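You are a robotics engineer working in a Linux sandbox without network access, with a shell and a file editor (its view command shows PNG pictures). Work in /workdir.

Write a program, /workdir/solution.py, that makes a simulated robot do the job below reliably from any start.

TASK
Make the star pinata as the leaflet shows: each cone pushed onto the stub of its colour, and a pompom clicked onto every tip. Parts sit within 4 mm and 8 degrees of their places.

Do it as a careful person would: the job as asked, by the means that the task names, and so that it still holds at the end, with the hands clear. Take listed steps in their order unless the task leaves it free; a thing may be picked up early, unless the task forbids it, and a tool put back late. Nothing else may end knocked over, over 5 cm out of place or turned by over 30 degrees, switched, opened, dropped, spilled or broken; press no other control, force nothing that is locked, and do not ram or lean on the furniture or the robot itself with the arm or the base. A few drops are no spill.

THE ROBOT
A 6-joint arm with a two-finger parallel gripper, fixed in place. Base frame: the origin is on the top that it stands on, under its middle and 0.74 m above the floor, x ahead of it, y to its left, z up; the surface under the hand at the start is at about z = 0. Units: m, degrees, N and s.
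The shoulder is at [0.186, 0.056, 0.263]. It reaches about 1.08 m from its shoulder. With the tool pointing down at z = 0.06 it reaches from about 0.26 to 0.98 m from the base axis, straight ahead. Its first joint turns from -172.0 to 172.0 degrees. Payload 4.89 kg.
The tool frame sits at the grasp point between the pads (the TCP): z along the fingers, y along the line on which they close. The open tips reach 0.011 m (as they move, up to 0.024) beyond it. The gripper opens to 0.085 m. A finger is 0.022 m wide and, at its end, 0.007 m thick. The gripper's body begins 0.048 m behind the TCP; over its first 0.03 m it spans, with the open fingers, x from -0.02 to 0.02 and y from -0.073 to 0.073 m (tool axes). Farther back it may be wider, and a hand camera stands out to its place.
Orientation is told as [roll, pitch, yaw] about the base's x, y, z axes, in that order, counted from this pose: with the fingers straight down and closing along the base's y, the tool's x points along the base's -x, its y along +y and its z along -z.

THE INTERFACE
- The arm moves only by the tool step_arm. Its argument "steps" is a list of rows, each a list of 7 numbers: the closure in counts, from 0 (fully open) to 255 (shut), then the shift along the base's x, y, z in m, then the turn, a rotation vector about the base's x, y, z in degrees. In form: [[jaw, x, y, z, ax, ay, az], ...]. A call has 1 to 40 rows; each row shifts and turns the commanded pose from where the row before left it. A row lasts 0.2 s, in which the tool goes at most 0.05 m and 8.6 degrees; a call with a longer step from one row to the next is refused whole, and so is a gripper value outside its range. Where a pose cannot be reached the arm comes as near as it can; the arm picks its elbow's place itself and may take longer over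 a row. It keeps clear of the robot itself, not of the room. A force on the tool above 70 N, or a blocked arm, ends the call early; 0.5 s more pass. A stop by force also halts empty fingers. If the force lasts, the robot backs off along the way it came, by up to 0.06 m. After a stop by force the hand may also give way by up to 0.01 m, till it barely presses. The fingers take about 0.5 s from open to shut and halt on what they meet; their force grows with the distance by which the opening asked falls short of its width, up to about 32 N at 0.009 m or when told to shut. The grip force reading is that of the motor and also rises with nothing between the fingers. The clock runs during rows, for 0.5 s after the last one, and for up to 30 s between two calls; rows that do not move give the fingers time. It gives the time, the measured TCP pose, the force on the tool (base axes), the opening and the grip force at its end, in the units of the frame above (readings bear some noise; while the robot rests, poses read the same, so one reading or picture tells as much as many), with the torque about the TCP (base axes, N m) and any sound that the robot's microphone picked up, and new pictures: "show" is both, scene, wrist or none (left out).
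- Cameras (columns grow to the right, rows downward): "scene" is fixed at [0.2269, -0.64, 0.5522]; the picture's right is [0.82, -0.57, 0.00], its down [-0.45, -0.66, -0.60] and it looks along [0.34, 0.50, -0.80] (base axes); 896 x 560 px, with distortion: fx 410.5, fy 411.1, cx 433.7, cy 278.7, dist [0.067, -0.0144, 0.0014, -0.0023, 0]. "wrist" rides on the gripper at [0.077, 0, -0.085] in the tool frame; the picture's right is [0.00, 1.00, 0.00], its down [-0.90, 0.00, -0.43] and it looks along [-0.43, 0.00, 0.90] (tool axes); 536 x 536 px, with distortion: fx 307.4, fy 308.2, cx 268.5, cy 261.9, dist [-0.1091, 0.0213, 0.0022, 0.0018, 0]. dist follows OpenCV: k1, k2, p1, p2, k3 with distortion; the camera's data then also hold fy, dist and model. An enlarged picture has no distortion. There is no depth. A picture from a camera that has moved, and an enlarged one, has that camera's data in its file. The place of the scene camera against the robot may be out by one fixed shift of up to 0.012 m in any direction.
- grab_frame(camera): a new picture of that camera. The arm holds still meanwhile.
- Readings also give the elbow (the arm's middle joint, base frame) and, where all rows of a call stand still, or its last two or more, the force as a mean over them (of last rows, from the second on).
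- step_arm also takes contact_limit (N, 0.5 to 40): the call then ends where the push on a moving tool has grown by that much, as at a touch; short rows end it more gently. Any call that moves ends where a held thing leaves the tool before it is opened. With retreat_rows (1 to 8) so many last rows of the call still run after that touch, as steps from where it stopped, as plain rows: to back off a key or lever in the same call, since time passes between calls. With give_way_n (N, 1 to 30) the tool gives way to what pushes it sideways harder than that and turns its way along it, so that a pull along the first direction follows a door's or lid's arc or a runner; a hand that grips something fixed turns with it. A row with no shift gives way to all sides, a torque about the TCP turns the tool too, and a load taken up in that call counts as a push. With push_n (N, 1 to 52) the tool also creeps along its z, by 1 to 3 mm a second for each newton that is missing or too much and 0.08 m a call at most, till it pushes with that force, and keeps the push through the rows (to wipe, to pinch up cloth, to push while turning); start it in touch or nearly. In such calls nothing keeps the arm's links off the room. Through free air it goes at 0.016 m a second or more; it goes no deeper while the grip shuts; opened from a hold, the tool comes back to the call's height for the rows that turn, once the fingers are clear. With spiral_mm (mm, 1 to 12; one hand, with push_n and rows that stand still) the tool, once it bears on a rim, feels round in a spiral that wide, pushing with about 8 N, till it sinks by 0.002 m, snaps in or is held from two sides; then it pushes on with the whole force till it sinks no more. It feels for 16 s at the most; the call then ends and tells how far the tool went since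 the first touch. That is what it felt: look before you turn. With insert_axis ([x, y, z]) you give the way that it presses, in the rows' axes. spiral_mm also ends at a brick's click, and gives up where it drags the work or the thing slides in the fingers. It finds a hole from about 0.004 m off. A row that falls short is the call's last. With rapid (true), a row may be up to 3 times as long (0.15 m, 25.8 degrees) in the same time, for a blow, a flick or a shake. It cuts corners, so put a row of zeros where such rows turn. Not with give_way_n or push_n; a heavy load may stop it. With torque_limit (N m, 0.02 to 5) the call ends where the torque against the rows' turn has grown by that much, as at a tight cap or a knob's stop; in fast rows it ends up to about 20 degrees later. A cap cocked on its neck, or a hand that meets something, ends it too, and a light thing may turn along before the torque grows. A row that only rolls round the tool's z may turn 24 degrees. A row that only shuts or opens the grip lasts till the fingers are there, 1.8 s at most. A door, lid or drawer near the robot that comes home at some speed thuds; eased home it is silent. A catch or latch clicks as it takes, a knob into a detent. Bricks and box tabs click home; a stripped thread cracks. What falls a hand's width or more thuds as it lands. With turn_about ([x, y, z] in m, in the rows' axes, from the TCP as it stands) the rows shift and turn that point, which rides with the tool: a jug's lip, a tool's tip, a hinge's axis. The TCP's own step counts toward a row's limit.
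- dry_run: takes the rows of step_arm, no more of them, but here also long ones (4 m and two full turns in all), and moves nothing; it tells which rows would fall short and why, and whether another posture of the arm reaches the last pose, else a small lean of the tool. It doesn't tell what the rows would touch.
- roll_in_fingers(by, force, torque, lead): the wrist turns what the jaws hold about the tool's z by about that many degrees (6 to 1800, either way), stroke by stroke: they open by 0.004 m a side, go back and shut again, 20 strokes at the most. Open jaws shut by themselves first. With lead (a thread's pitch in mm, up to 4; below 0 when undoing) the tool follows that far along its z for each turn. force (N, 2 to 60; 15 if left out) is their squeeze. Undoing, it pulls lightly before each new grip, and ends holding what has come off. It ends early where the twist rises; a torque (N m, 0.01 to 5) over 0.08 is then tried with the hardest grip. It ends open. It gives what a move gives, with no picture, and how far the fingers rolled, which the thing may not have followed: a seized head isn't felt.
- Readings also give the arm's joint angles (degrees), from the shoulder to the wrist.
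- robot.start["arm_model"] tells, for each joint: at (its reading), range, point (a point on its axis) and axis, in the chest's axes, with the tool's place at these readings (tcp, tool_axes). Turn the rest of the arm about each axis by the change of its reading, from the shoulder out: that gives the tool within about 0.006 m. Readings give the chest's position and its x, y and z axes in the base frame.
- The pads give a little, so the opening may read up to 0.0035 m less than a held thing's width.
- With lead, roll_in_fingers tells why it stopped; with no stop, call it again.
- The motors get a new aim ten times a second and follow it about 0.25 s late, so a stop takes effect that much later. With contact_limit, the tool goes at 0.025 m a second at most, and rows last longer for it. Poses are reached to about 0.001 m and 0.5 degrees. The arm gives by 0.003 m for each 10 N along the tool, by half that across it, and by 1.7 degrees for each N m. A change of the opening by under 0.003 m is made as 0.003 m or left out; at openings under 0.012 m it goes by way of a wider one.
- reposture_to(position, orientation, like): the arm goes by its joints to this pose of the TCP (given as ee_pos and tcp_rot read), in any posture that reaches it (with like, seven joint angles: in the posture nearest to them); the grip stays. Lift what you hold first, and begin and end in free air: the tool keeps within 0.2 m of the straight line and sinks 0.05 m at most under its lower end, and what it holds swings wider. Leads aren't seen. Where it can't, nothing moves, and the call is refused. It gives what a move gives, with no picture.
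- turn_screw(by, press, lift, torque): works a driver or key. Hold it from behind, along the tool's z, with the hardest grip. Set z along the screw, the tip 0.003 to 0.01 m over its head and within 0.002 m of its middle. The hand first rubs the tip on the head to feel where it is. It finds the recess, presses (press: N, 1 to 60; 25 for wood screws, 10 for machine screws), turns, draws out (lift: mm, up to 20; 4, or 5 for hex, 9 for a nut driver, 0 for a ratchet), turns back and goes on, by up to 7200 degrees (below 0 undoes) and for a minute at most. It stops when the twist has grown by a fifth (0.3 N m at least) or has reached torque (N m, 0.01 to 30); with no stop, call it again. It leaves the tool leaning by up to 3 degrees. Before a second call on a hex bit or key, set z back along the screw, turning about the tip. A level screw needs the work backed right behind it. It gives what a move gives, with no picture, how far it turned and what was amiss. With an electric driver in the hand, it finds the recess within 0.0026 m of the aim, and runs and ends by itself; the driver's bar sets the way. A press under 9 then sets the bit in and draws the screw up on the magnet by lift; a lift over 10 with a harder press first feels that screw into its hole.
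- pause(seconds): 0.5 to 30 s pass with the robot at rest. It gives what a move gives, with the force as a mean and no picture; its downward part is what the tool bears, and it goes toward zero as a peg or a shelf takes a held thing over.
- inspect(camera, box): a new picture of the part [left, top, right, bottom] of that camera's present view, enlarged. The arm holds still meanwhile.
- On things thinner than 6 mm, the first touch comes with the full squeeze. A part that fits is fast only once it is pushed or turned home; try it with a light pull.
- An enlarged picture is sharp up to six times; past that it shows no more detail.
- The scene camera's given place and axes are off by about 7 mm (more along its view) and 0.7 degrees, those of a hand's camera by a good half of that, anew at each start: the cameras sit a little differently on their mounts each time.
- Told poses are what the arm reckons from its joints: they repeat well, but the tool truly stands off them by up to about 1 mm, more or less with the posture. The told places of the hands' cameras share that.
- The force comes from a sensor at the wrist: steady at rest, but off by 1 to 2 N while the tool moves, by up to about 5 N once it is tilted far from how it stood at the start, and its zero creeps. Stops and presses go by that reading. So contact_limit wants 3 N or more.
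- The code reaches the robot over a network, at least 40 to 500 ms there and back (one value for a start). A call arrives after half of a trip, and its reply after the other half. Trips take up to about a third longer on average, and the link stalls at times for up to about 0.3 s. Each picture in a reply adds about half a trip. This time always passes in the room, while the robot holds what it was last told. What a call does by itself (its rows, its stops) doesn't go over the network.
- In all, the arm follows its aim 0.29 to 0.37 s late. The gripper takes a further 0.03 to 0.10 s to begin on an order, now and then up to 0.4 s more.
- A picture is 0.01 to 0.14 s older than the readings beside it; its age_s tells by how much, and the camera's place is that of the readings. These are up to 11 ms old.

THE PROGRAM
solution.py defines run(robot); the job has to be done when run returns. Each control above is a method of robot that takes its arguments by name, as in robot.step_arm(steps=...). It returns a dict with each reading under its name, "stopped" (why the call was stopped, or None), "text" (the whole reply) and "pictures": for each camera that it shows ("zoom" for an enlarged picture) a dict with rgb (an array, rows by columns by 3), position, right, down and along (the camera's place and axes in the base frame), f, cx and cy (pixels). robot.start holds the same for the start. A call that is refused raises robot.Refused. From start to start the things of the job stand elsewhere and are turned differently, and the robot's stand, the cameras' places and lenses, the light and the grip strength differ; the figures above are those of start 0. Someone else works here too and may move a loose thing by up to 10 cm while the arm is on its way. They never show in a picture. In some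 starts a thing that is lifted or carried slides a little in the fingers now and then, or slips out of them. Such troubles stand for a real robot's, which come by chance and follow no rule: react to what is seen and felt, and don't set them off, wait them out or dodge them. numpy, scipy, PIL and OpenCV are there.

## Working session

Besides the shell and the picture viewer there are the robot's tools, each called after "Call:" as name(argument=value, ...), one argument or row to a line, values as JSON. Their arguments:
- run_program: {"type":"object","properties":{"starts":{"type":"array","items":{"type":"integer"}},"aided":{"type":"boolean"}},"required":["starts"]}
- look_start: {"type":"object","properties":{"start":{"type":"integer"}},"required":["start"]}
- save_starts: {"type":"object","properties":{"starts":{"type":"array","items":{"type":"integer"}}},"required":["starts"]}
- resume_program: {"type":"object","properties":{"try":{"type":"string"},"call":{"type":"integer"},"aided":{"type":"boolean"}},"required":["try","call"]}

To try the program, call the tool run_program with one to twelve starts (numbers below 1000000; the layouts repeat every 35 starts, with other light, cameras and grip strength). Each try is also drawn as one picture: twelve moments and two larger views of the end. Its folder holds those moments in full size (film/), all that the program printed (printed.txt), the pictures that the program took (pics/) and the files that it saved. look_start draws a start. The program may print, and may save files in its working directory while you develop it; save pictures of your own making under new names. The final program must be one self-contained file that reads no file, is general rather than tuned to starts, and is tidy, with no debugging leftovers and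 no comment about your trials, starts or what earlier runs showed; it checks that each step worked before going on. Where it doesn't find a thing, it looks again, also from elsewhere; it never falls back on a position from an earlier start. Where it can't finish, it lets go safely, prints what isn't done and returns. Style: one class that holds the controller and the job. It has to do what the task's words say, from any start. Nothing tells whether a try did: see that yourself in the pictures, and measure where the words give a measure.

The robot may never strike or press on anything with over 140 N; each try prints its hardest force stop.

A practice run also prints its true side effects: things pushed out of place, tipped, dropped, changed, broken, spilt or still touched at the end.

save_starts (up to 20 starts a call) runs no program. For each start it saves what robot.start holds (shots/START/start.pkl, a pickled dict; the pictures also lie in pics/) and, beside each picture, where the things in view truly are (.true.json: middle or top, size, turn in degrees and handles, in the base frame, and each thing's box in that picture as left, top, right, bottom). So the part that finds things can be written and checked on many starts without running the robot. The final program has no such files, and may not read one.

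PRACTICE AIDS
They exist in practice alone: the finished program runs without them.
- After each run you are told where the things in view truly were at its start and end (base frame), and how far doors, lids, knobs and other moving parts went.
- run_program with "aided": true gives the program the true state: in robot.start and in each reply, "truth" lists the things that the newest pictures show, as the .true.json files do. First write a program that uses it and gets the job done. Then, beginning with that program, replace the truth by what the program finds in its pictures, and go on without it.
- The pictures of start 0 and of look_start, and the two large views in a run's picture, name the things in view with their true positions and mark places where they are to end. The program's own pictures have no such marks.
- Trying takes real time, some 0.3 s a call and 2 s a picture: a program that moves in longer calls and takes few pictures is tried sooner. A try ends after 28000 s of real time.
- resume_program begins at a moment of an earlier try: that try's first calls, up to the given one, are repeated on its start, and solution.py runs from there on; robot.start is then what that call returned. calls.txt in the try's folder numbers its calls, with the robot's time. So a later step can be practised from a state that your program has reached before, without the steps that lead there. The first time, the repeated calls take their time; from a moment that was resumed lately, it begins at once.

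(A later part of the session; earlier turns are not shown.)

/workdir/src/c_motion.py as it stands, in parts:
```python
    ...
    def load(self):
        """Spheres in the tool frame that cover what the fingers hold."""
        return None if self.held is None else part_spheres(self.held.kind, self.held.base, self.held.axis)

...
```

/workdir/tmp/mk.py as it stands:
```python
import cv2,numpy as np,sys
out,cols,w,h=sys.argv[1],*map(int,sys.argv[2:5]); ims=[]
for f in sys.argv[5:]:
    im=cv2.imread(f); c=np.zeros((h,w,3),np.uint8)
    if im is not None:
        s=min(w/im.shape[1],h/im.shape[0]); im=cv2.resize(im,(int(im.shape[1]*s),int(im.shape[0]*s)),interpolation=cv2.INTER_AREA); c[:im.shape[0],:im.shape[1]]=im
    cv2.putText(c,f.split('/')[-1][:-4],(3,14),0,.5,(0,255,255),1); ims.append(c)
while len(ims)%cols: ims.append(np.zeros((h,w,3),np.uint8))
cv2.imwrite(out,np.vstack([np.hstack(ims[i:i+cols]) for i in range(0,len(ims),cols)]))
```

```bash
cd /workdir; cat src/a_head.py src/c_motion.py
```

```text
"""Builds the star pinata in the order of its leaflet."""
from types import SimpleNamespace as Record

import cv2
import numpy as np
from scipy.optimize import least_squares
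from scipy.spatial.transform import Rotation

UP = np.array([0.0, 0.0, 1.0])

# The robot (m, degrees).
TOOL_DOWN = np.diag([-1.0, 1.0, -1.0])
SHOULDER = np.array([0.06, 0.0, 0.263])
UPPER_ARM, FOREARM, WRIST_SIDE, WRIST_LINK, HAND_LENGTH = 0.425, 0.392, 0.134, 0.1, 0.242
JOINT_MIN = np.array([-166.0, -60.0, 12.0, -62.0, 22.0, -171.0])
JOINT_MAX = np.array([166.0, 108.0, 160.0, 269.0, 158.0, 171.0])
FULL_OPENING = 0.0853
CAMERA_PLACE = np.array([0.077, 0.0, -0.085])
CAMERA_TILT = 25.5
PLATE_MIDDLE, PLATE_HALF = np.array([0.005, -0.045, 0.045]), np.array([0.16, 0.18, 0.058])
POLE = np.array([-0.09, -0.17])

# The kit (m, degrees). Distances on the ball count from its centre.
BALL_HEIGHT, BALL_RADIUS, STUB_RISE = 0.098, 0.056, 12.0
STUB_RADIUS, STUB_CHAMFER, SIDE_STUB_END, TOP_STUB_END = 0.016, 0.0025, 0.076, 0.085
COLLAR_RADIUS, COLLAR_TOP = 0.022, 0.056
STUB_BEARING = {"red": 0, "yellow": 60, "blue": 120, "orange": 180, "green": 240, "purple": 300}
CONE_LENGTH, PIN_FOOT, POMPOM_LENGTH, ROSETTE_HEIGHT = 0.099, 0.088, 0.026, 0.009
LEAFLET_WIDTH, LEAFLET_HEIGHT, LEAFLET_LEAN, LEAFLET_DEPTH = 0.42, 0.297, 60.0, 0.18


def unit(v):
    v = np.asarray(v, float)
    return v / np.maximum(np.linalg.norm(v, axis=-1, keepdims=True), 1e-12)


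def turn(axis, degrees):
    """Rotation matrices about the base axis 'x', 'y' or 'z'."""
    a = np.radians(np.asarray(degrees, float))
    i = "xyz".index(axis)
    j, k = (i + 1) % 3, (i + 2) % 3
    m = np.zeros(a.shape + (3, 3))
    m[..., i, i] = 1.0
    m[..., j, j] = m[..., k, k] = np.cos(a)
    m[..., k, j] = np.sin(a)
    m[..., j, k] = -np.sin(a)
    return m


def direction(bearing, rise=0.0):
    b, r = np.broadcast_arrays(np.radians(bearing), np.radians(rise))
    return np.stack([np.cos(b) * np.cos(r), np.sin(b) * np.cos(r), np.sin(r)], -1)


def bearing_of(v):
    return float(np.degrees(np.arctan2(v[1], v[0])))


def angle_between(a, b):
    return float(np.degrees(np.arccos(np.clip(unit(a) @ unit(b), -1.0, 1.0))))


def frame_along(z, x=None):
    """Axes (as columns) with the given z, and with x as near to the given one as can be."""
    z = unit(z)
    x = np.eye(3)[np.argmin(np.abs(z))] if x is None else np.asarray(x, float)
    x = unit(x - z * (x @ z))
    return np.column_stack([x, np.cross(z, x), z])


def turn_between(start, end):
    """The rotation vector, in degrees, that takes one set of axes to another."""
    return Rotation.from_matrix(end @ start.T).as_rotvec(degrees=True)


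def arm_frames(q):
    """Side axis, elbow, wrist, wrist link, TCP and tool axes for joint angles (..., 6)."""
    q = np.asarray(q, float)
    side = direction(q[..., 0] + 90)
    elbow = SHOULDER + UPPER_ARM * direction(q[..., 0], 90 - q[..., 1])
    wrist = elbow + FOREARM * direction(q[..., 0], 90 - q[..., 1] - q[..., 2])
    pitch = q[..., 1] + q[..., 2] - q[..., 3]
    link = direction(q[..., 0], -pitch)
    axes = (turn("z", q[..., 0]) @ turn("y", pitch) @ turn("x", 90 - q[..., 4])
            @ turn("z", -q[..., 5]) @ TOOL_DOWN)
    tcp = wrist + WRIST_SIDE * side + WRIST_LINK * link + HAND_LENGTH * axes[..., 2]
    return side, elbow, wrist, link, tcp, axes


def joint_angles(tcp, axes):
    """Elbow-up joint angles (..., 6) for tool poses; NaN where the arm cannot take them."""
    w = tcp - HAND_LENGTH * axes[..., 2] - SHOULDER
    with np.errstate(invalid="ignore"):
        out = np.sqrt(w[..., 0] ** 2 + w[..., 1] ** 2 - WRIST_SIDE ** 2)
        q1 = np.degrees(np.arctan2(w[..., 1], w[..., 0]) - np.arctan2(WRIST_SIDE, out))
        m = turn("z", -q1) @ axes @ TOOL_DOWN
        pitch = np.arctan2(m[..., 0, 2], m[..., 2, 2])
        q5 = 90 + np.degrees(np.arcsin(np.clip(m[..., 1, 2], -1, 1)))
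        q6 = -np.degrees(np.arctan2(m[..., 1, 0], m[..., 1, 1]))
        f, z = out - WRIST_LINK * np.cos(pitch), w[..., 2] + WRIST_LINK * np.sin(pitch)
        q3 = np.arccos((f * f + z * z - UPPER_ARM ** 2 - FOREARM ** 2) / (2 * UPPER_ARM * FOREARM))
        q2 = np.arctan2(f, z) - np.arctan2(FOREARM * np.sin(q3), UPPER_ARM + FOREARM * np.cos(q3))
        q = np.stack([q1, *np.degrees([q2, q3, q2 + q3 - pitch]), q5, q6], -1)
        fine = ((q >= JOINT_MIN) & (q <= JOINT_MAX)).all(-1)
    return np.where(fine[..., None], q, np.nan)


def finger_reach(opening):
    """How far the finger tips stand beyond the TCP."""
    return np.sqrt(0.057 ** 2 - (opening / 2 - 0.006) ** 2) - 0.033


def hand_spheres(opening):
    """Spheres (x, y, z, radius) in the tool frame that cover the hand."""
    half, tip, k = opening / 2, finger_reach(opening), opening / FULL_OPENING
    spheres = [(0, 0, -0.14, 0.044), (0, 0, -0.115, 0.043), (0, 0, -0.067, 0.022),
               (-0.05, 0, -0.122, 0.019), (-0.05, 0, -0.099, 0.019),
               (0.088, 0, -0.097, 0.025), (0.058, 0, -0.118, 0.014)]
    for s in (-1, 1):
        knee = np.array([0, s * (0.055 + 0.012 * k), -0.064 - 0.019 * k, 0.014])
        heel = np.array([0, s * (half + 0.024), tip - 0.044, 0.014])
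        spheres += [(0, s * 0.024, -0.086, 0.025), knee, (2 * knee + heel) / 3, (knee + 2 * heel) / 3, heel]
        for x in (-1, 1):
            spheres += [(x * 0.01, s * (half + 0.008), tip - 0.046, 0.0105),
                        (x * 0.01, s * (half / 2 + 0.011), tip / 2 - 0.06, 0.011)]
            spheres += [(x * 0.005, s * (half + 0.006), tip - back, 0.0072) for back in (0.006, 0.017, 0.029)]
    return np.array(spheres, float)


def part_spheres(kind, base, axis):
    """Spheres (x, y, z, radius) that cover a loose part."""
    if kind == "rosette":
        ring = base + ROSETTE_HEIGHT / 2 * axis + 0.022 * direction(np.arange(0, 360, 30)) @ frame_along(axis).T
        return np.column_stack([ring, np.full(len(ring), 0.007)])
    chain = {"cone": [(0.016, 0.0225), (0.034, 0.018), (0.05, 0.0145), (0.064, 0.0115), (0.076, 0.009),
                      (0.086, 0.0065), (0.095, 0.005)],
             "pompom": [(0.013, 0.0145)]}[kind]
    return np.array([[*(base + h * axis), r] for h, r in chain])


def box_distance(points, half):
    d = np.abs(points) - half
    return np.linalg.norm(np.maximum(d, 0), axis=-1) + np.minimum(d.max(-1), 0)


    # ------------------------------------------------------------------ the room

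    def stub_axis(self, colour, ball=None):
        ball = ball or self.ball
        local = UP if colour == "pink" else direction(STUB_BEARING[colour], STUB_RISE)
        return ball.axes @ local

    def seat(self, colour):
        """Where the base of a cone belongs, and its axis."""
        axis = self.stub_axis(colour)
        return self.ball.centre + (COLLAR_TOP + (ROSETTE_HEIGHT if colour == "pink" else 0)) * axis, axis

    def obstacles(self, without=()):
        """Spheres (x, y, z, radius) that cover the kit, leaving out the named things."""
        found = [np.array([[0.0, 0.0, -1.0, 0.0]])]
        if self.ball is not None and "ball" not in without:
            centre = self.ball.centre
            foot = centre + 0.038 * direction(np.arange(0, 360, 30)) - (BALL_HEIGHT - 0.006) * UP
            found += [[[*centre, 0.06], [*(centre - 0.07 * UP), 0.036]], np.column_stack([foot, np.full(12, 0.016)])]
            for colour in (*STUB_BEARING, "pink"):
                if colour + " stub" not in without:
                    end = TOP_STUB_END if colour == "pink" else SIDE_STUB_END
                    found.append([[*(centre + (end - 0.012) * self.stub_axis(colour)), 0.019]])
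        for name, part in self.parts.items():
            if name not in without and part.state in ("loose", "fitted"):
                found.append(part_spheres(part.kind, part.base, part.axis))
        return np.vstack(found)

    def leaflet_distance(self, points):
        """Distance to the wedge that holds the leaflet and its stand."""
        if self.leaflet is None:
            return np.full(points.shape[:-1], 1.0)
        x, y, z = np.moveaxis((points - self.leaflet.foot) @ turn("z", self.leaflet.bearing), -1, 0)
        c, s = np.cos(np.radians(LEAFLET_LEAN)), np.sin(np.radians(LEAFLET_LEAN))
        faces = [np.abs(x) - LEAFLET_WIDTH / 2, z * c - y * s, y * c + z * s - LEAFLET_HEIGHT]
        return np.maximum(np.maximum.reduce(faces + [y - LEAFLET_DEPTH]),
                          np.linalg.norm(np.maximum(faces, 0), axis=0) - 1e3 * (np.max(faces, 0) < 0)) - 0.008

    def clearance(self, q, opening, load=None, without=(), obstacles=None):
        """The least gap between the robot and the room for joint angles (n, 6); NaN counts as a clash.

        The fingers and what they hold work close to the table and are not measured against it
        unless they come within a millimetre."""
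        q = np.atleast_2d(q)
        gaps = np.full(len(q), -1.0)
        obstacles = self.obstacles(without) if obstacles is None else obstacles
        hand = hand_spheres(opening)
        fingers = np.flatnonzero(hand[:, 2] > -0.042)
        carried = np.zeros((0, 4)) if load is None else load
        hand = np.vstack([hand, carried])
        valid = np.flatnonzero(~np.isnan(q).any(1))
        for chunk in np.array_split(valid, len(valid) // 200 + 1):
            if not len(chunk):
                continue
            side, elbow, wrist, link, tcp, axes = arm_frames(q[chunk])
            bend = wrist + WRIST_SIDE * side
            arm = [(SHOULDER + 0.14 * side, 0.08), (elbow + 0.13 * side, 0.075), (elbow + 0.02 * side, 0.07)]
            arm += [(SHOULDER + 0.138 * side + t * (elbow - SHOULDER), 0.062) for t in (0.2, 0.4, 0.6, 0.8)]
            arm += [(elbow + 0.007 * side + t * (wrist - elbow), 0.05) for t in np.linspace(0.2, 0.9, 7)]
            outer = len(arm) - 3
            arm += [(wrist + t * side, 0.049) for t in (-0.018, 0.02, 0.06)]
            arm += [(bend + t * link, 0.048) for t in (-0.022, 0.01, 0.05)]
            arm += [(tcp - t * axes[..., 2], 0.047) for t in (0.264, 0.235, 0.2, 0.17)]
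            points = np.concatenate([np.stack([p for p, _ in arm], 1),
                                     tcp[:, None] + hand[:, :3] @ axes.transpose(0, 2, 1)], 1)
            radii = np.concatenate([[r for _, r in arm], hand[:, 3]])
            squares = ((points ** 2).sum(-1)[..., None] + (obstacles[:, :3] ** 2).sum(-1)
                       - 2 * points @ obstacles[:, :3].T)
            gap = (np.sqrt(np.maximum(squares, 0)) - obstacles[:, 3]).min(-1)
            gap = np.minimum(gap, self.leaflet_distance(points)) - radii
            height = points[..., 2] - radii
            low = len(arm) + fingers
            height[:, low] = np.where(height[:, low] > 0.0005, 1.0, height[:, low] - 0.0005)
            height[:, len(radii) - len(carried):] = 1.0
            gap = np.minimum(gap, height)
            far = points[:, outer:]
            column = np.maximum(np.linalg.norm(far[..., :2] - SHOULDER[:2], axis=-1) - 0.075, far[..., 2] - 0.345)
            own = np.minimum(np.minimum(box_distance(far - PLATE_MIDDLE, PLATE_HALF), column),
                             np.linalg.norm(far[..., :2] - POLE, axis=-1) - 0.045)
            inner = np.linalg.norm(far[:, 3:, None] - points[:, None, :7], axis=-1) - radii[:7]
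            own[:, 3:] = np.minimum(own[:, 3:], inner.min(-1))
            forearm = np.linalg.norm(points[:, len(arm):, None] - points[:, None, 7:14], axis=-1) - radii[7:14]
            own[:, len(arm) - outer:] = np.minimum(own[:, len(arm) - outer:], forearm.min(-1))
            gap[:, outer:] = np.minimum(gap[:, outer:], own - radii[outer:] - 0.005)
            gaps[chunk] = gap.min(1)
        return gaps

    # ------------------------------------------------------------------ moving

    @property
    def tcp(self):
        return np.array(self.reading["ee_pos"], float)

    @property
    def axes(self):
        return Rotation.from_euler("xyz", self.reading["tcp_rot"], degrees=True).as_matrix() @ TOOL_DOWN

    @property
    def joints(self):
        return np.delete(np.array(self.reading["joint angles"], float), 2)

    def load(self):
        """Spheres in the tool frame that cover what the fingers hold."""
        return None if self.held is None else part_spheres(self.held.kind, self.held.base, self.held.axis)

    def send(self, rows, **options):
        """Runs rows of (shift, turn). Returns whether all of them ran to their end."""
        jaw = int(np.clip(round(255 * (1 - self.opening / FULL_OPENING)), 0, 255))
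        for first in range(0, len(rows), 40):
            batch = np.array(rows[first:first + 40], float)
            self.reading = self.robot.step_arm(steps=[[jaw, *row] for row in batch.tolist()], **options)
            self.sounds += str(self.reading.get("heard", ""))
            for row in batch:
                self.aim = (self.aim[0] + row[:3], Rotation.from_rotvec(row[3:], degrees=True).as_matrix() @ self.aim[1])
            if self.reading["stopped"] or "now the measured one" in self.reading["text"]:
                self.aim = (self.tcp, self.axes)
                self.trace("cut short:", self.reading["text"])
                return False
        return True

    @staticmethod
    def rows_through(poses, pace, swing):
        """Rows that lead through tool poses, at most pace (m) and swing (degrees) a row."""
        rows = []
        for (p0, r0), (p1, r1) in zip(poses, poses[1:]):
            shift, twist = p1 - p0, turn_between(r0, r1)
            count = int(max(1, np.ceil(np.linalg.norm(shift) / pace), np.ceil(np.linalg.norm(twist) / swing)))
            rows += [np.concatenate([shift, twist]) / count] * count
        return rows

    def glide(self, tcp, axes=None, pace=0.015, **options):
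        """Moves the tool along a straight line."""
        goal = (np.asarray(tcp, float), self.aim[1] if axes is None else axes)
        return self.send(self.rows_through([self.aim, goal], pace, 6.0), **options)

    def set_fingers(self, opening):
        self.opening = opening
        return self.send([np.zeros(6)])

    @staticmethod
    def between(q0, q1, spacing=1.5):
        weights = np.array([1.0, 1.0, 0.8, 0.5, 0.5, 0.2])
        count = int(np.ceil(np.linalg.norm((q1 - q0) * weights) / spacing))
        return np.linspace(q0, q1, max(count, 1) + 1)

    def find_path(self, start, goal, opening, load, margin=0.025):
        """Joint waypoints that keep the margin from the room, but for what the two ends lack of it."""
        obstacles = self.obstacles()
        ends = np.array([start, goal])
        end_gaps = self.clearance(ends, opening, load, obstacles=obstacles)
        end_places = arm_frames(ends)[4]

        def free(q0, q1):
            q = self.between(q0, q1)
            places = arm_frames(q)[4]
            away = np.linalg.norm(places[:, None] - end_places, axis=-1)
            needed = np.minimum(margin, (end_gaps - 0.003 + 0.15 * away).min(1))
            floor = np.minimum(0.07, (end_places[:, 2] - 0.003 + 0.1 * away).min(1))
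            return bool((places[:, 2] >= floor).all()
                        and (self.clearance(q[::4], opening, load, obstacles=obstacles) >= needed[::4]).all()
                        and (self.clearance(q, opening, load, obstacles=obstacles) >= needed).all())

        if free(start, goal):
            return [start, goal]
        trees = [[(start, None)], [(goal, None)]]
        for tree in trees:
            _, _, _, _, tcp, axes = arm_frames(tree[0][0])
            for rise in (0.05, 0.1, 0.16, 0.24):
                for back in (0.0, 0.06):
                    q = joint_angles(tcp + rise * UP - back * axes[:, 2], axes)
                    if not np.isnan(q).any() and free(tree[0][0], q):
                        tree.append((q, 0))
        pairs = sorted(((i, j) for i in range(len(trees[0])) for j in range(len(trees[1]))), key=sum)
        link = next(((i, j) for i, j in pairs if free(trees[0][i][0], trees[1][j][0])), None)
        low, high = np.maximum(ends.min(0) - 45, JOINT_MIN), np.minimum(ends.max(0) + 45, JOINT_MAX)
        for _ in range(1200):
            if link:
                break
            q = self.random.uniform(low, high)
            if not -80 < q[1] + q[2] - q[3] < 80 or self.clearance(q, opening, load, obstacles=obstacles)[0] < margin:
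                continue
            joined = []
            for tree in trees:
                nearest = np.argsort([np.abs(node - q)[:5].sum() for node, _ in tree])[:3]
                parent = next((int(i) for i in nearest if free(tree[i][0], q)), None)
                if parent is not None:
                    tree.append((q, parent))
                    joined.append(len(tree) - 1)
            link = joined if len(joined) == 2 else None
        if not link:
            return None
        halves = []
        for tree, index in zip(trees, link):
            halves.append([])
            while index is not None:
                halves[-1].append(tree[index][0])
                index = tree[index][1]
        path = halves[0][::-1] + halves[1]
        for _ in range(25):
            if len(path) < 3:
                break
            i, j = sorted(self.random.choice(len(path) - 1, 2, replace=False))
            a, b = (path[k] + self.random.random() * (path[k + 1] - path[k]) for k in (i, j))
            if free(a, b):
                path = path[:i + 1] + [a, b] + path[j + 1:]
        kept = [0]
        while kept[-1] < len(path) - 1:
            kept.append(next((j for j in range(len(path) - 1, kept[-1] + 1, -1) if free(path[kept[-1]], path[j])),
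                             kept[-1] + 1))
        return [path[k] for k in kept]

    def travel(self, tcp, axes):
        """Takes the tool to a pose round all known obstacles. Returns whether it arrived."""
        goal = joint_angles(np.asarray(tcp, float), axes)
        if np.isnan(goal).any():
            return False
        opening, load = max(self.opening, self.reading["gripper_width"]), self.load()
        path = (self.find_path(self.joints, goal, opening, load)
                or self.find_path(self.joints, goal, opening, load, margin=0.01))
        if path is None:
            return False
        poses = [self.aim]
        for q0, q1 in zip(path, path[1:]):
            q = self.between(q0, q1, spacing=0.25)
            _, _, _, _, places, frames = arm_frames(q)
            pace = np.interp(self.clearance(q[::4], opening, load), [0.01, 0.08], [0.014, 0.04])
            pace = np.repeat(pace, 4)[:len(q) - 1]
            swing = np.degrees(Rotation.from_matrix(frames[1:] @ frames[:-1].transpose(0, 2, 1)).magnitude())
            cost = np.maximum.reduce([np.linalg.norm(np.diff(places, axis=0), axis=1) / pace, swing / 7.0,
                                      np.abs(np.diff(q, axis=0)).max(1) / 8.0])
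            total = np.concatenate([[0.0], np.cumsum(cost)])
            marks = np.linspace(0, total[-1], int(np.ceil(total[-1])) + 1)[1:]
            for t in np.interp(marks, total, np.linspace(0, 1, len(q))):
                poses.append(tuple(arm_frames(q0 + t * (q1 - q0))[4:]))
        poses.append((np.asarray(tcp, float), axes))
        return self.send(self.rows_through(poses, 0.048, 8.4))
```

```bash
cd /workdir; cat src/x_exp.py src/y_exp.py; ls runs/010_start28 runs/010_start28/*/ | head -80; cat runs/010_start28/printed.txt; cat runs/010_start28/calls.txt | head -60
```

```text
import pickle
class Pinata:
    def __init__(self, robot):
        self.robot=robot; self.reading=robot.start; self.aim=(self.tcp,self.axes); self.opening=self.reading['gripper_width']
        self.parts={}; self.ball=None; self.leaflet=None; self.held=None; self.sounds=''; self.random=np.random.default_rng(0)
    def trace(self,*a): print('[%.0f]'%self.reading['time'],*[str(x).replace('\n',' | ')[:600] for x in a])
    def truth(self,show=()):
        T={}
        for c in('scene','wrist'):
            for t in self.robot.grab_frame(camera=c)['truth']: T[(t['name'],tuple(t['centre']))]=t
        for t in T.values():
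            if any(s in t['name'] for s in show) and (t['centre'][2]>0.06 or t['tilt']): print('    ',t['name'],t['centre'],t['yaw'],t['tilt'],t['foot_top_z'])
        return list(T.values())
    def shot(self,name,X=None,half=0.1,cam='wrist'):
        r=self.robot.grab_frame(camera=cam); p=r['pictures'][cam]
        if X is not None:
            d=np.asarray(X)-p['position']; z=d@p['along']; u=np.array([p['cx']+p['f']*(d@p['right'])/z,p['cy']+p['f']*(d@p['down'])/z]); h=half*p['f']/z
            r=self.robot.inspect(camera=cam,box=[int(max(0,u[0]-h)),int(max(0,u[1]-h)),int(u[0]+h),int(u[1]+h)]); p=r['pictures']['zoom']
        cv2.imwrite(name+'.png',p['rgb'][:,:,::-1]); pickle.dump((p,{k:v for k,v in self.reading.items() if k!='pictures'},r.get('truth')),open(name+'.pkl','wb'))
    def fine(self,p,R):
        for i in range(3):
            self.glide(self.aim[0]+p-self.tcp,R)
            if np.linalg.norm(p-self.tcp)<0.0004: break
    def take(self,name,al,op,shut):
        part=self.parts[name]; psi=np.arange(0,360,10.); R=turn('z',psi)@turn('y',al)@TOOL_DOWN
        p=part.base+[0,0,0.018]-0.011*R[...,2]
        g=np.minimum(*[self.clearance(joint_angles(p-k*R[...,2],R),op,without=[name]) for k in(0,0.06)]); i=np.argmax(g); p,R=p[i],R[i]
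        self.opening=op; assert self.travel(p-0.06*R[:,2],R); self.glide(p,R); self.fine(p,R); self.set_fingers(shut)
        print('took',name,psi[i],g[i].round(3),self.reading['gripper_width'],self.reading['grip_force'])
        o=self.axes.T@(part.base-self.tcp); o[1]=0
        self.held=Record(kind=part.kind,base=o,axis=self.axes.T@UP); part.state='held'; self.glide(p+[0,0,0.06])
    def bring(self,base,axis,back):
        R=frame_along(axis,UP if abs(axis[2])<.9 else [-1,0,0])@frame_along(self.held.axis,[0,0,-1]).T; p=base-R@self.held.base
        assert self.travel(p+(back+0.03)*axis,R); self.glide(p+back*axis,R); self.fine(p+back*axis,R); return p,R
    def probe(self,d,n,tag):
        F0=np.array(self.robot.pause(seconds=0.5)['wrist_force']); p0=self.tcp; out=[]
        for i in range(n):
            self.glide(self.aim[0]+d); F=np.array(self.reading['wrist_force'])-F0; out.append('%.1f:%.1f/%.1f%s'%(1000*(self.tcp-p0)@unit(d),-F@unit(d),np.linalg.norm(np.cross(F,unit(d))),self.reading.get('heard','')))
        print(tag,' '.join(out))
    def setup(self,T):
        n=0
        for t in T:
            c=np.array(t['centre'])
            if 'ball' in t['name']: self.ball=Record(centre=np.array([c[0],c[1],BALL_HEIGHT]),axes=turn('z',t['yaw']))
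            else:
                kind=t['name'].split()[1]; name=t['name'].split()[0] if kind=='cone' else kind
                if kind=='pompom': name='pompom %d'%n; n+=1
                self.parts[name]=Record(kind=kind,base=np.array([c[0],c[1],t['foot_top_z'][0]]),axis=UP,state='loose')
def run(robot):
    s=Pinata(robot); s.setup(robot.start['truth']); s.leaflet=Record(foot=np.array([0.516,-0.111,0]),bearing=3.5)
    c=robot.start['pictures']['scene']['position']
    for k,(p,b) in enumerate([([0.6,-0.55,0.45],175),([0.55,-0.4,0.5],-170)]):
        R=turn('z',b)@turn('y',-(85 if k==0 else 75))@TOOL_DOWN@turn('z',180); print(s.travel(p,R)); s.shot(f'up{k}')
    for col in('green','orange','purple'):
        s.take(col,55,0.07,0.0365); base,a=s.seat(col); p,R=s.bring(base,a,0.024); s.shot(col+'_before')
        s.probe(-a*0.002,14,col); s.truth(['ball',col]); s.held=None; s.set_fingers(0.06); s.glide(s.aim[0]-0.07*R[:,2]); s.truth(['ball',col]); s.shot(col+'_after')
        s.parts[col]=Record(kind='cone',base=base,axis=a,state='fitted')
    s.travel([0.5,-0.35,0.35],TOOL_DOWN); s.shot('end',s.ball.centre,0.2,'scene')
runs/010_start28:
calls.txt
end.pkl
end.png
film
film.png
green_after.pkl
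green_after.png
green_before.pkl
green_before.png
orange_after.pkl
orange_after.png
orange_before.pkl
orange_before.png
pics
printed.txt
purple_after.pkl
purple_after.png
purple_before.pkl
purple_before.png
solution.py
up0.pkl
up0.png
up1.pkl
up1.png

runs/010_start28/film/:
00_0s.png
01_20s.png
02_32s.png
03_44s.png
04_60s.png
05_85s.png
06_96s.png
07_110s.png
08_123s.png
09_154s.png
10_168s.png
11_182s.png

runs/010_start28/pics/:
000_scene.json
000_scene.png
000_wrist.json
000_wrist.png
001_wrist.json
001_wrist.png
002_wrist.json
002_wrist.png
016_wrist.json
016_wrist.png
036_scene.json
036_scene.png
037_wrist.json
037_wrist.png
040_scene.json
040_scene.png
041_wrist.json
041_wrist.png
042_wrist.json
042_wrist.png
059_wrist.json
059_wrist.png
078_scene.json
078_scene.png
079_wrist.json
079_wrist.png
082_scene.json
082_scene.png
083_wrist.json
083_wrist.png
084_wrist.json
084_wrist.png
104_wrist.json
104_wrist.png
122_scene.json
122_scene.png
123_wrist.json
123_wrist.png
126_scene.json
False
False
took green 50.0 0.011 0.0393 7.8
green 1.5:0.1/0.3 3.9:-0.3/0.6 5.7:0.1/0.1 7.5:-0.3/0.3 9.7:0.1/0.1 11.7:-0.1/0.4 13.5:0.3/0.6 15.3:-0.1/0.3 17.5:-0.1/0.4 19.3:0.1/0.3 21.1:-0.0/0.3 23.4:-0.1/0.1 25.4:0.2/0.3 27.3:-0.2/0.3
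     pinata ball [0.515, -0.287, 0.092] 35.0 0 [0.0, 0.183]
     green cone [0.577, -0.388, 0.119] 146.0 78 [0.084, 0.154]
     pinata ball [0.513, -0.288, 0.092] 31.0 0 [0.0, 0.183]
     green cone [0.599, -0.394, 0.014] -20.0 103 [-0.017, 0.046]
took orange 210.0 0.018 0.0407 14.1
orange 0.3:5.3/2.9 1.9:5.0/1.9 3.6:5.4/3.1 5.4:6.2/3.0 6.9:6.6/3.3 8.9:6.6/5.3 11.6:6.6/3.9 12.8:6.7/4.1 14.9:7.9/4.9 17.1:7.1/4.6 18.1:8.8/6.9 19.9:8.1/6.0 21.8:7.1/5.5 23.9:7.9/6.0
     pinata ball [0.528, -0.271, 0.092] 22.0 0 [0.0, 0.183]
     orange cone [0.491, -0.378, 0.141] 127.0 62 [0.092, 0.19]
     pinata ball [0.528, -0.271, 0.092] 22.0 0 [0.0, 0.183]
     orange cone [0.493, -0.376, 0.014] 162.0 102 [-0.021, 0.048]
took purple 190.0 0.021 0.0359 0.0
purple 1.2:2.4/1.7 2.9:2.8/1.4 5.2:3.3/1.5 7.3:2.6/1.5 8.5:3.0/1.1 11.5:3.1/0.6 13.3:3.3/1.8 16.2:2.4/1.3 17.5:3.2/1.7 19.2:4.0/0.9 21.2:3.7/1.6 23.5:3.6/1.4 25.4:3.0/1.6 27.4:3.9/1.6
     pinata ball [0.441, -0.264, 0.092] 40.0 0 [0.0, 0.183]
     pinata ball [0.44, -0.266, 0.092] 38.0 0 [0.0, 0.183]
1 0.2 s grab_frame
2 0.8 s grab_frame
3 7.9 s step_arm
4 9.8 s step_arm
5 11.0 s step_arm
6 12.4 s step_arm
7 14.3 s step_arm
8 19.0 s step_arm
9 20.5 s step_arm
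10 21.7 s step_arm
11 23.0 s step_arm
12 24.2 s step_arm
13 24.6 s grab_frame
14 26.1 s pause
15 27.4 s step_arm
16 28.6 s step_arm
17 29.9 s step_arm
18 31.1 s step_arm
19 32.4 s step_arm
20 33.6 s step_arm
21 34.8 s step_arm
22 36.1 s step_arm
23 37.3 s step_arm
24 38.5 s step_arm
25 39.8 s step_arm
26 41.0 s step_arm
27 42.3 s step_arm
28 43.6 s step_arm
29 44.0 s grab_frame
30 44.5 s grab_frame
31 46.1 s step_arm
32 48.1 s step_arm
33 48.5 s grab_frame
34 49.0 s grab_frame
35 49.5 s grab_frame
36 59.6 s step_arm
37 61.5 s step_arm
38 63.3 s step_arm
39 64.5 s step_arm
40 65.8 s step_arm
41 68.0 s step_arm
42 70.4 s step_arm
43 79.5 s step_arm
44 81.0 s step_arm
45 82.9 s step_arm
46 84.1 s step_arm
47 85.4 s step_arm
48 85.8 s grab_frame
49 87.3 s pause
50 88.6 s step_arm
51 89.8 s step_arm
52 91.1 s step_arm
53 92.3 s step_arm
54 93.6 s step_arm
55 94.8 s step_arm
56 96.1 s step_arm
57 97.4 s step_arm
58 98.7 s step_arm
59 99.9 s step_arm
60 101.2 s step_arm
```

View /workdir/runs/010_start28/film.png

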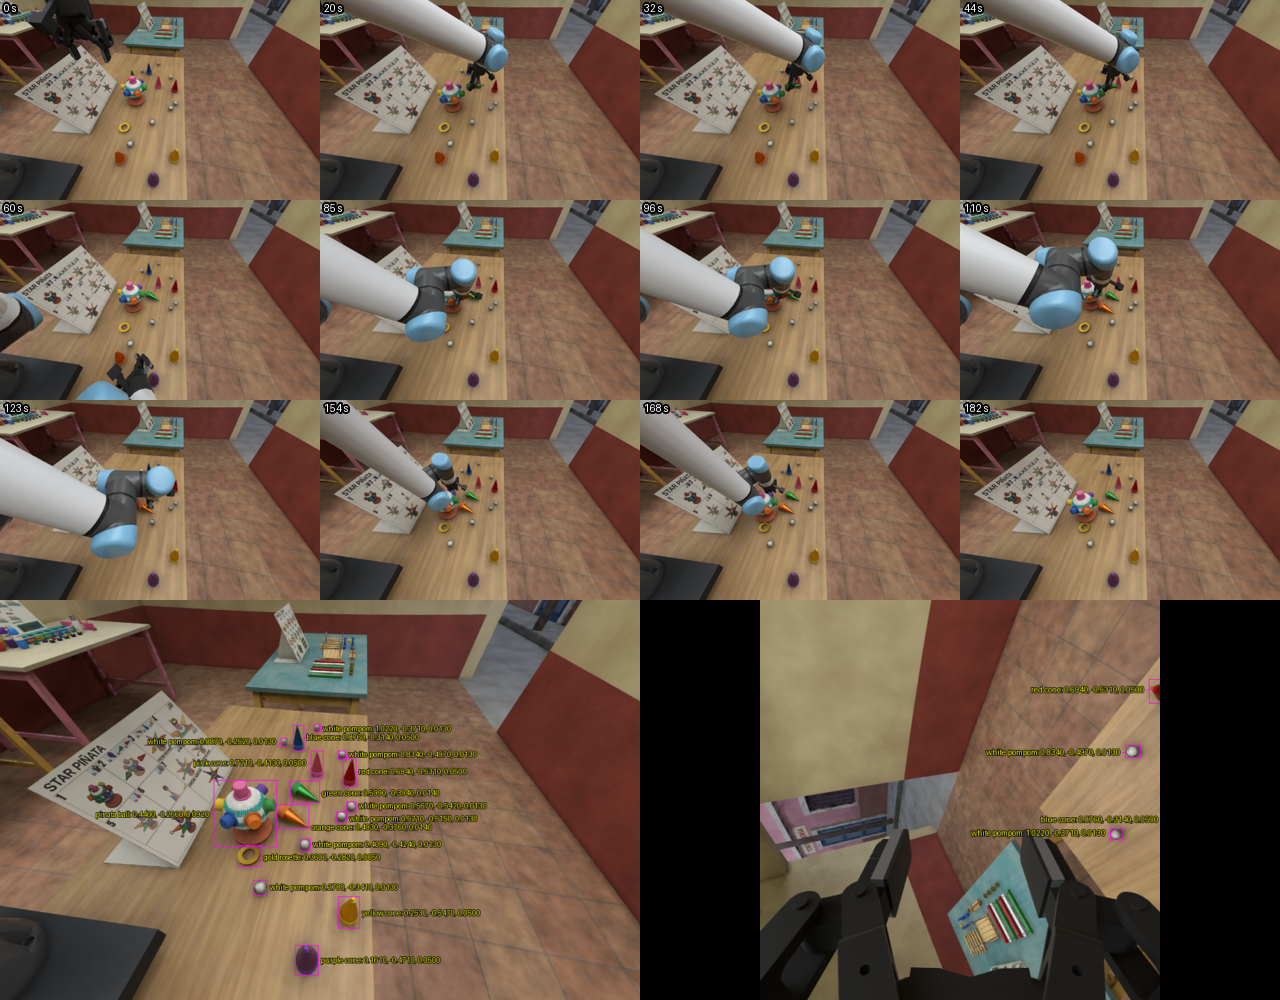

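```bash
cd /workdir; python -c "
import pickle
d=pickle.load(open('shots/28/start.pkl','rb'))
L=pickle.load(open('tmp/layouts.pkl','rb'))
for t in L[28]: print(t['name'],t['centre'],t['yaw'])
print(d.keys())
p=pickle.load(open('runs/010_start28/green_before.pkl','rb'))
print(p[1]); print(p[2])
"; python tmp/mk.py tmp/a.png 3 536 536 runs/010_start28/{green,orange,purple}_before.png
```

```text
pinata ball [0.566, -0.288, 0.092] 36.0
red cone [0.694, -0.531, 0.05] -107.0
yellow cone [0.253, -0.547, 0.05] 76.0
blue cone [0.876, -0.314, 0.05] -111.0
orange cone [0.21, -0.32, 0.05] -106.0
green cone [0.761, -0.213, 0.05] 64.0
purple cone [0.161, -0.471, 0.05] -92.0
pink cone [0.721, -0.413, 0.05] -169.0
gold rosette [0.36, -0.282, 0.005] -103.0
white pompom [0.409, -0.424, 0.013] 113.0
white pompom [0.278, -0.341, 0.013] -144.0
white pompom [0.567, -0.542, 0.013] 108.0
white pompom [0.521, -0.515, 0.013] -74.0
white pompom [0.834, -0.497, 0.013] 74.0
white pompom [1.022, -0.371, 0.013] -111.0
white pompom [0.887, -0.252, 0.013] 49.0
dict_keys(['stopped', 'text', 'time', 'ee_pos', 'tcp_rot', 'wrist_force', 'wrist_torque', 'gripper_width', 'grip_force', 'joint angles', 'elbow', 'chest position', 'chest axes', 'pictures', 'arm_model'])
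{'stopped': None, 'text': "time: 24.2\nee_pos: [0.576, -0.3879, 0.1285]\ntcp_rot: [-0.2, -22.8, 96.3]\nwrist_force: [-0.4, 0.4, -0.1]\nwrist_torque: [-0.06, -0.04, 0.03]\ngripper_width: 0.0393\ngrip_force: 7.7\njoint angles: [-53.3, 39.7, 0.0, 81.8, 101.6, 78.6, -151.5]\nelbow: [0.228, -0.213, 0.5899]\njoints allow a turn about the tool's z of: [320.0, -20.0]\nchest position: [0.0001, 0.0, 0.263]\nchest axes: [[1.0, 0.0, 0.0], [0.0, 1.0, 0.0], [0.0, 0.0, 1.0]]", 'time': 24.2, 'ee_pos': [0.576, -0.3879, 0.1285], 'tcp_rot': [-0.2, -22.8, 96.3], 'wrist_force': [-0.4, 0.4, -0.1], 'wrist_torque': [-0.06, -0.04, 0.03], 'gripper_width': 0.0393, 'grip_force': 7.7, 'joint angles': [-53.3, 39.7, 0.0, 81.8, 101.6, 78.6, -151.5], 'elbow': [0.228, -0.213, 0.5899], "joints allow a turn about the tool's z of": [320.0, -20.0], 'chest position': [0.0001, 0.0, 0.263], 'chest axes': [[1.0, 0.0, 0.0], [0.0, 1.0, 0.0], [0.0, 0.0, 1.0]], 'truth': [{'name': 'pinata ball', 'centre': [0.515, -0.287, 0.092], 'size': [0.154, 0.143, 0.183], 'yaw': 35.0, 'tilt': 0, 'foot_top_z': [0.0, 0.183]}, {'name': 'red cone', 'centre': [0.694, -0.531, 0.05], 'size': [0.041, 0.041, 0.099], 'yaw': -107.0, 'tilt': 0, 'foot_top_z': [0.0, 0.099]}, {'name': 'yellow cone', 'centre': [0.253, -0.547, 0.05], 'size': [0.041, 0.041, 0.099], 'yaw': 76.0, 'tilt': 0, 'foot_top_z': [0.0, 0.099]}, {'name': 'blue cone', 'centre': [0.876, -0.314, 0.05], 'size': [0.041, 0.041, 0.099], 'yaw': -111.0, 'tilt': 0, 'foot_top_z': [0.0, 0.099]}, {'name': 'orange cone', 'centre': [0.21, -0.32, 0.05], 'size': [0.041, 0.041, 0.099], 'yaw': -106.0, 'tilt': 0, 'foot_top_z': [0.0, 0.099]}, {'name': 'green cone', 'centre': [0.58, -0.414, 0.124], 'size': [0.041, 0.041, 0.099], 'yaw': 146.0, 'tilt': 78, 'foot_top_z': [0.089, 0.159]}, {'name': 'purple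 cone', 'centre': [0.161, -0.471, 0.05], 'size': [0.041, 0.041, 0.099], 'yaw': -92.0, 'tilt': 0, 'foot_top_z': [0.0, 0.099]}, {'name': 'pink cone', 'centre': [0.721, -0.413, 0.05], 'size': [0.041, 0.041, 0.099], 'yaw': -169.0, 'tilt': 0, 'foot_top_z': [0.0, 0.099]}, {'name': 'gold rosette', 'centre': [0.36, -0.282, 0.005], 'size': [0.055, 0.055, 0.009], 'yaw': -103.0, 'tilt': 0, 'foot_top_z': [0.0, 0.009]}, {'name': 'white pompom', 'centre': [0.409, -0.424, 0.013], 'size': [0.024, 0.024, 0.026], 'yaw': 113.0, 'tilt': 0, 'foot_top_z': [0.0, 0.026]}, {'name': 'white pompom', 'centre': [0.278, -0.341, 0.013], 'size': [0.024, 0.024, 0.026], 'yaw': -144.0, 'tilt': 0, 'foot_top_z': [0.0, 0.026]}, {'name': 'white pompom', 'centre': [0.567, -0.542, 0.013], 'size': [0.024, 0.024, 0.026], 'yaw': 108.0, 'tilt': 0, 'foot_top_z': [0.0, 0.026]}, {'name': 'white pompom', 'centre': [0.521, -0.515, 0.013], 'size': [0.024, 0.024, 0.026], 'yaw': -74.0, 'tilt': 0, 'foot_top_z': [0.0, 0.026]}, {'name': 'white pompom', 'centre': [0.834, -0.497, 0.013], 'size': [0.024, 0.024, 0.026], 'yaw': 74.0, 'tilt': 0, 'foot_top_z': [0.0, 0.026]}, {'name': 'white pompom', 'centre': [1.022, -0.371, 0.013], 'size': [0.024, 0.024, 0.026], 'yaw': -111.0, 'tilt': 0, 'foot_top_z': [0.0, 0.026]}, {'name': 'white pompom', 'centre': [0.887, -0.252, 0.013], 'size': [0.024, 0.024, 0.026], 'yaw': 49.0, 'tilt': 0, 'foot_top_z': [0.0, 0.026]}]}
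[{'name': 'pinata ball', 'centre': [0.515, -0.287, 0.092], 'size': [0.154, 0.143, 0.183], 'yaw': 35.0, 'tilt': 0, 'foot_top_z': [0.0, 0.183]}, {'name': 'red cone', 'centre': [0.694, -0.531, 0.05], 'size': [0.041, 0.041, 0.099], 'yaw': -107.0, 'tilt': 0, 'foot_top_z': [0.0, 0.099]}, {'name': 'yellow cone', 'centre': [0.253, -0.547, 0.05], 'size': [0.041, 0.041, 0.099], 'yaw': 76.0, 'tilt': 0, 'foot_top_z': [0.0, 0.099]}, {'name': 'blue cone', 'centre': [0.876, -0.314, 0.05], 'size': [0.041, 0.041, 0.099], 'yaw': -111.0, 'tilt': 0, 'foot_top_z': [0.0, 0.099]}, {'name': 'orange cone', 'centre': [0.21, -0.32, 0.05], 'size': [0.041, 0.041, 0.099], 'yaw': -106.0, 'tilt': 0, 'foot_top_z': [0.0, 0.099]}, {'name': 'green cone', 'centre': [0.58, -0.414, 0.124], 'size': [0.041, 0.041, 0.099], 'yaw': 146.0, 'tilt': 78, 'foot_top_z': [0.089, 0.159]}, {'name': 'purple cone', 'centre': [0.161, -0.471, 0.05], 'size': [0.041, 0.041, 0.099], 'yaw': -92.0, 'tilt': 0, 'foot_top_z': [0.0, 0.099]}, {'name': 'pink cone', 'centre': [0.721, -0.413, 0.05], 'size': [0.041, 0.041, 0.099], 'yaw': -169.0, 'tilt': 0, 'foot_top_z': [0.0, 0.099]}, {'name': 'gold rosette', 'centre': [0.36, -0.282, 0.005], 'size': [0.055, 0.055, 0.009], 'yaw': -103.0, 'tilt': 0, 'foot_top_z': [0.0, 0.009]}, {'name': 'white pompom', 'centre': [0.409, -0.424, 0.013], 'size': [0.024, 0.024, 0.026], 'yaw': 113.0, 'tilt': 0, 'foot_top_z': [0.0, 0.026]}, {'name': 'white pompom', 'centre': [0.278, -0.341, 0.013], 'size': [0.024, 0.024, 0.026], 'yaw': -144.0, 'tilt': 0, 'foot_top_z': [0.0, 0.026]}, {'name': 'white pompom', 'centre': [0.567, -0.542, 0.013], 'size': [0.024, 0.024, 0.026], 'yaw': 108.0, 'tilt': 0, 'foot_top_z': [0.0, 0.026]}, {'name': 'white pompom', 'centre': [0.521, -0.515, 0.013], 'size': [0.024, 0.024, 0.026], 'yaw':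 -74.0, 'tilt': 0, 'foot_top_z': [0.0, 0.026]}, {'name': 'white pompom', 'centre': [0.834, -0.497, 0.013], 'size': [0.024, 0.024, 0.026], 'yaw': 74.0, 'tilt': 0, 'foot_top_z': [0.0, 0.026]}, {'name': 'white pompom', 'centre': [1.022, -0.371, 0.013], 'size': [0.024, 0.024, 0.026], 'yaw': -111.0, 'tilt': 0, 'foot_top_z': [0.0, 0.026]}, {'name': 'white pompom', 'centre': [0.887, -0.252, 0.013], 'size': [0.024, 0.024, 0.026], 'yaw': 49.0, 'tilt': 0, 'foot_top_z': [0.0, 0.026]}]
```

```bash
cd /workdir; cat > solution.py <<'E'
def run(robot):
    for t in robot.grab_frame(camera='scene')['truth']:
        if 'ball' in t['name']: print(t['centre'],t['yaw'], robot.start.get('ee_pos'))
E
```

```text
(no output)
```

Call:
resume_program(
  try="010_start28",
  call=3,
  aided=true,
)

```text
start 28: the program ran to its end; ended at 9 s after 1 calls; force stops 0; side effects: none; picture: runs/011_start28/film.png
truly, at the start (base frame, m): pinata ball middle [0.566, -0.288, 0.092], turned 36.0 degrees; red cone middle [0.694, -0.531, 0.05], turned -107.0 degrees; yellow cone middle [0.253, -0.547, 0.05], turned 76.0 degrees; blue cone middle [0.876, -0.314, 0.05], turned -111.0 degrees; orange cone middle [0.21, -0.32, 0.05], turned -106.0 degrees; green cone middle [0.761, -0.213, 0.05], turned 64.0 degrees; purple cone middle [0.161, -0.471, 0.05], turned -92.0 degrees; pink cone middle [0.721, -0.413, 0.05], turned -169.0 degrees; gold rosette middle [0.36, -0.282, 0.005], turned -103.0 degrees; white pompom middle [0.409, -0.424, 0.013], turned 113.0 degrees; white pompom middle [0.278, -0.341, 0.013], turned -144.0 degrees; white pompom middle [0.567, -0.542, 0.013], turned 108.0 degrees; white pompom middle [0.521, -0.515, 0.013], turned -74.0 degrees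; white pompom middle [0.834, -0.497, 0.013], turned 74.0 degrees; white pompom middle [1.022, -0.371, 0.013], turned -111.0 degrees; white pompom middle [0.887, -0.252, 0.013], turned 49.0 degrees
truly, at the end (base frame, m): pinata ball middle [0.515, -0.287, 0.092], turned 35.0 degrees; red cone middle [0.694, -0.531, 0.05], turned -107.0 degrees; yellow cone middle [0.253, -0.547, 0.05], turned 76.0 degrees; blue cone middle [0.876, -0.314, 0.05], turned -111.0 degrees; orange cone middle [0.21, -0.32, 0.05], turned -106.0 degrees; green cone middle [0.761, -0.213, 0.05], turned 64.0 degrees; purple cone middle [0.161, -0.471, 0.05], turned -92.0 degrees; pink cone middle [0.721, -0.413, 0.05], turned -169.0 degrees; gold rosette middle [0.36, -0.282, 0.005], turned -103.0 degrees; white pompom middle [0.409, -0.424, 0.013], turned 113.0 degrees; white pompom middle [0.278, -0.341, 0.013], turned -144.0 degrees; white pompom middle [0.567, -0.542, 0.013], turned 108.0 degrees; white pompom middle [0.521, -0.515, 0.013], turned -74.0 degrees; white pompom middle [0.834, -0.497, 0.013], turned 74.0 degrees; white pompom middle [1.022, -0.371, 0.013], turned -111.0 degrees; white pompom middle [0.887, -0.252, 0.013], turned 49.0 degrees
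[0.515, -0.287, 0.092] 35.0 [0.7986, -0.1686, 0.059]
```

Call:
resume_program(
  try="010_start28",
  call=7,
  aided=true,
)

```text
start 28: the program ran to its end; ended at 15 s after 1 calls; force stops 0; side effects: pn green is still touched; picture: runs/012_start28/film.png
truly, at the start (base frame, m): pinata ball middle [0.566, -0.288, 0.092], turned 36.0 degrees; red cone middle [0.694, -0.531, 0.05], turned -107.0 degrees; yellow cone middle [0.253, -0.547, 0.05], turned 76.0 degrees; blue cone middle [0.876, -0.314, 0.05], turned -111.0 degrees; orange cone middle [0.21, -0.32, 0.05], turned -106.0 degrees; green cone middle [0.761, -0.213, 0.05], turned 64.0 degrees; purple cone middle [0.161, -0.471, 0.05], turned -92.0 degrees; pink cone middle [0.721, -0.413, 0.05], turned -169.0 degrees; gold rosette middle [0.36, -0.282, 0.005], turned -103.0 degrees; white pompom middle [0.409, -0.424, 0.013], turned 113.0 degrees; white pompom middle [0.278, -0.341, 0.013], turned -144.0 degrees; white pompom middle [0.567, -0.542, 0.013], turned 108.0 degrees; white pompom middle [0.521, -0.515, 0.013], turned -74.0 degrees; white pompom middle [0.834, -0.497, 0.013], turned 74.0 degrees; white pompom middle [1.022, -0.371, 0.013], turned -111.0 degrees; white pompom middle [0.887, -0.252, 0.013], turned 49.0 degrees
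truly, at the end (base frame, m): pinata ball middle [0.515, -0.287, 0.092], turned 35.0 degrees; red cone middle [0.694, -0.531, 0.05], turned -107.0 degrees; yellow cone middle [0.253, -0.547, 0.05], turned 76.0 degrees; blue cone middle [0.876, -0.314, 0.05], turned -111.0 degrees; orange cone middle [0.21, -0.32, 0.05], turned -106.0 degrees; green cone middle [0.761, -0.213, 0.109], turned 64.0 degrees; purple cone middle [0.161, -0.471, 0.05], turned -92.0 degrees; pink cone middle [0.721, -0.413, 0.05], turned -169.0 degrees; gold rosette middle [0.36, -0.282, 0.005], turned -103.0 degrees; white pompom middle [0.409, -0.424, 0.013], turned 113.0 degrees; white pompom middle [0.278, -0.341, 0.013], turned -144.0 degrees; white pompom middle [0.567, -0.542, 0.013], turned 108.0 degrees; white pompom middle [0.521, -0.515, 0.013], turned -74.0 degrees; white pompom middle [0.834, -0.497, 0.013], turned 74.0 degrees; white pompom middle [1.022, -0.371, 0.013], turned -111.0 degrees; white pompom middle [0.887, -0.252, 0.013], turned 49.0 degrees
[0.515, -0.287, 0.092] 35.0 [0.7673, -0.2063, 0.0849]
```

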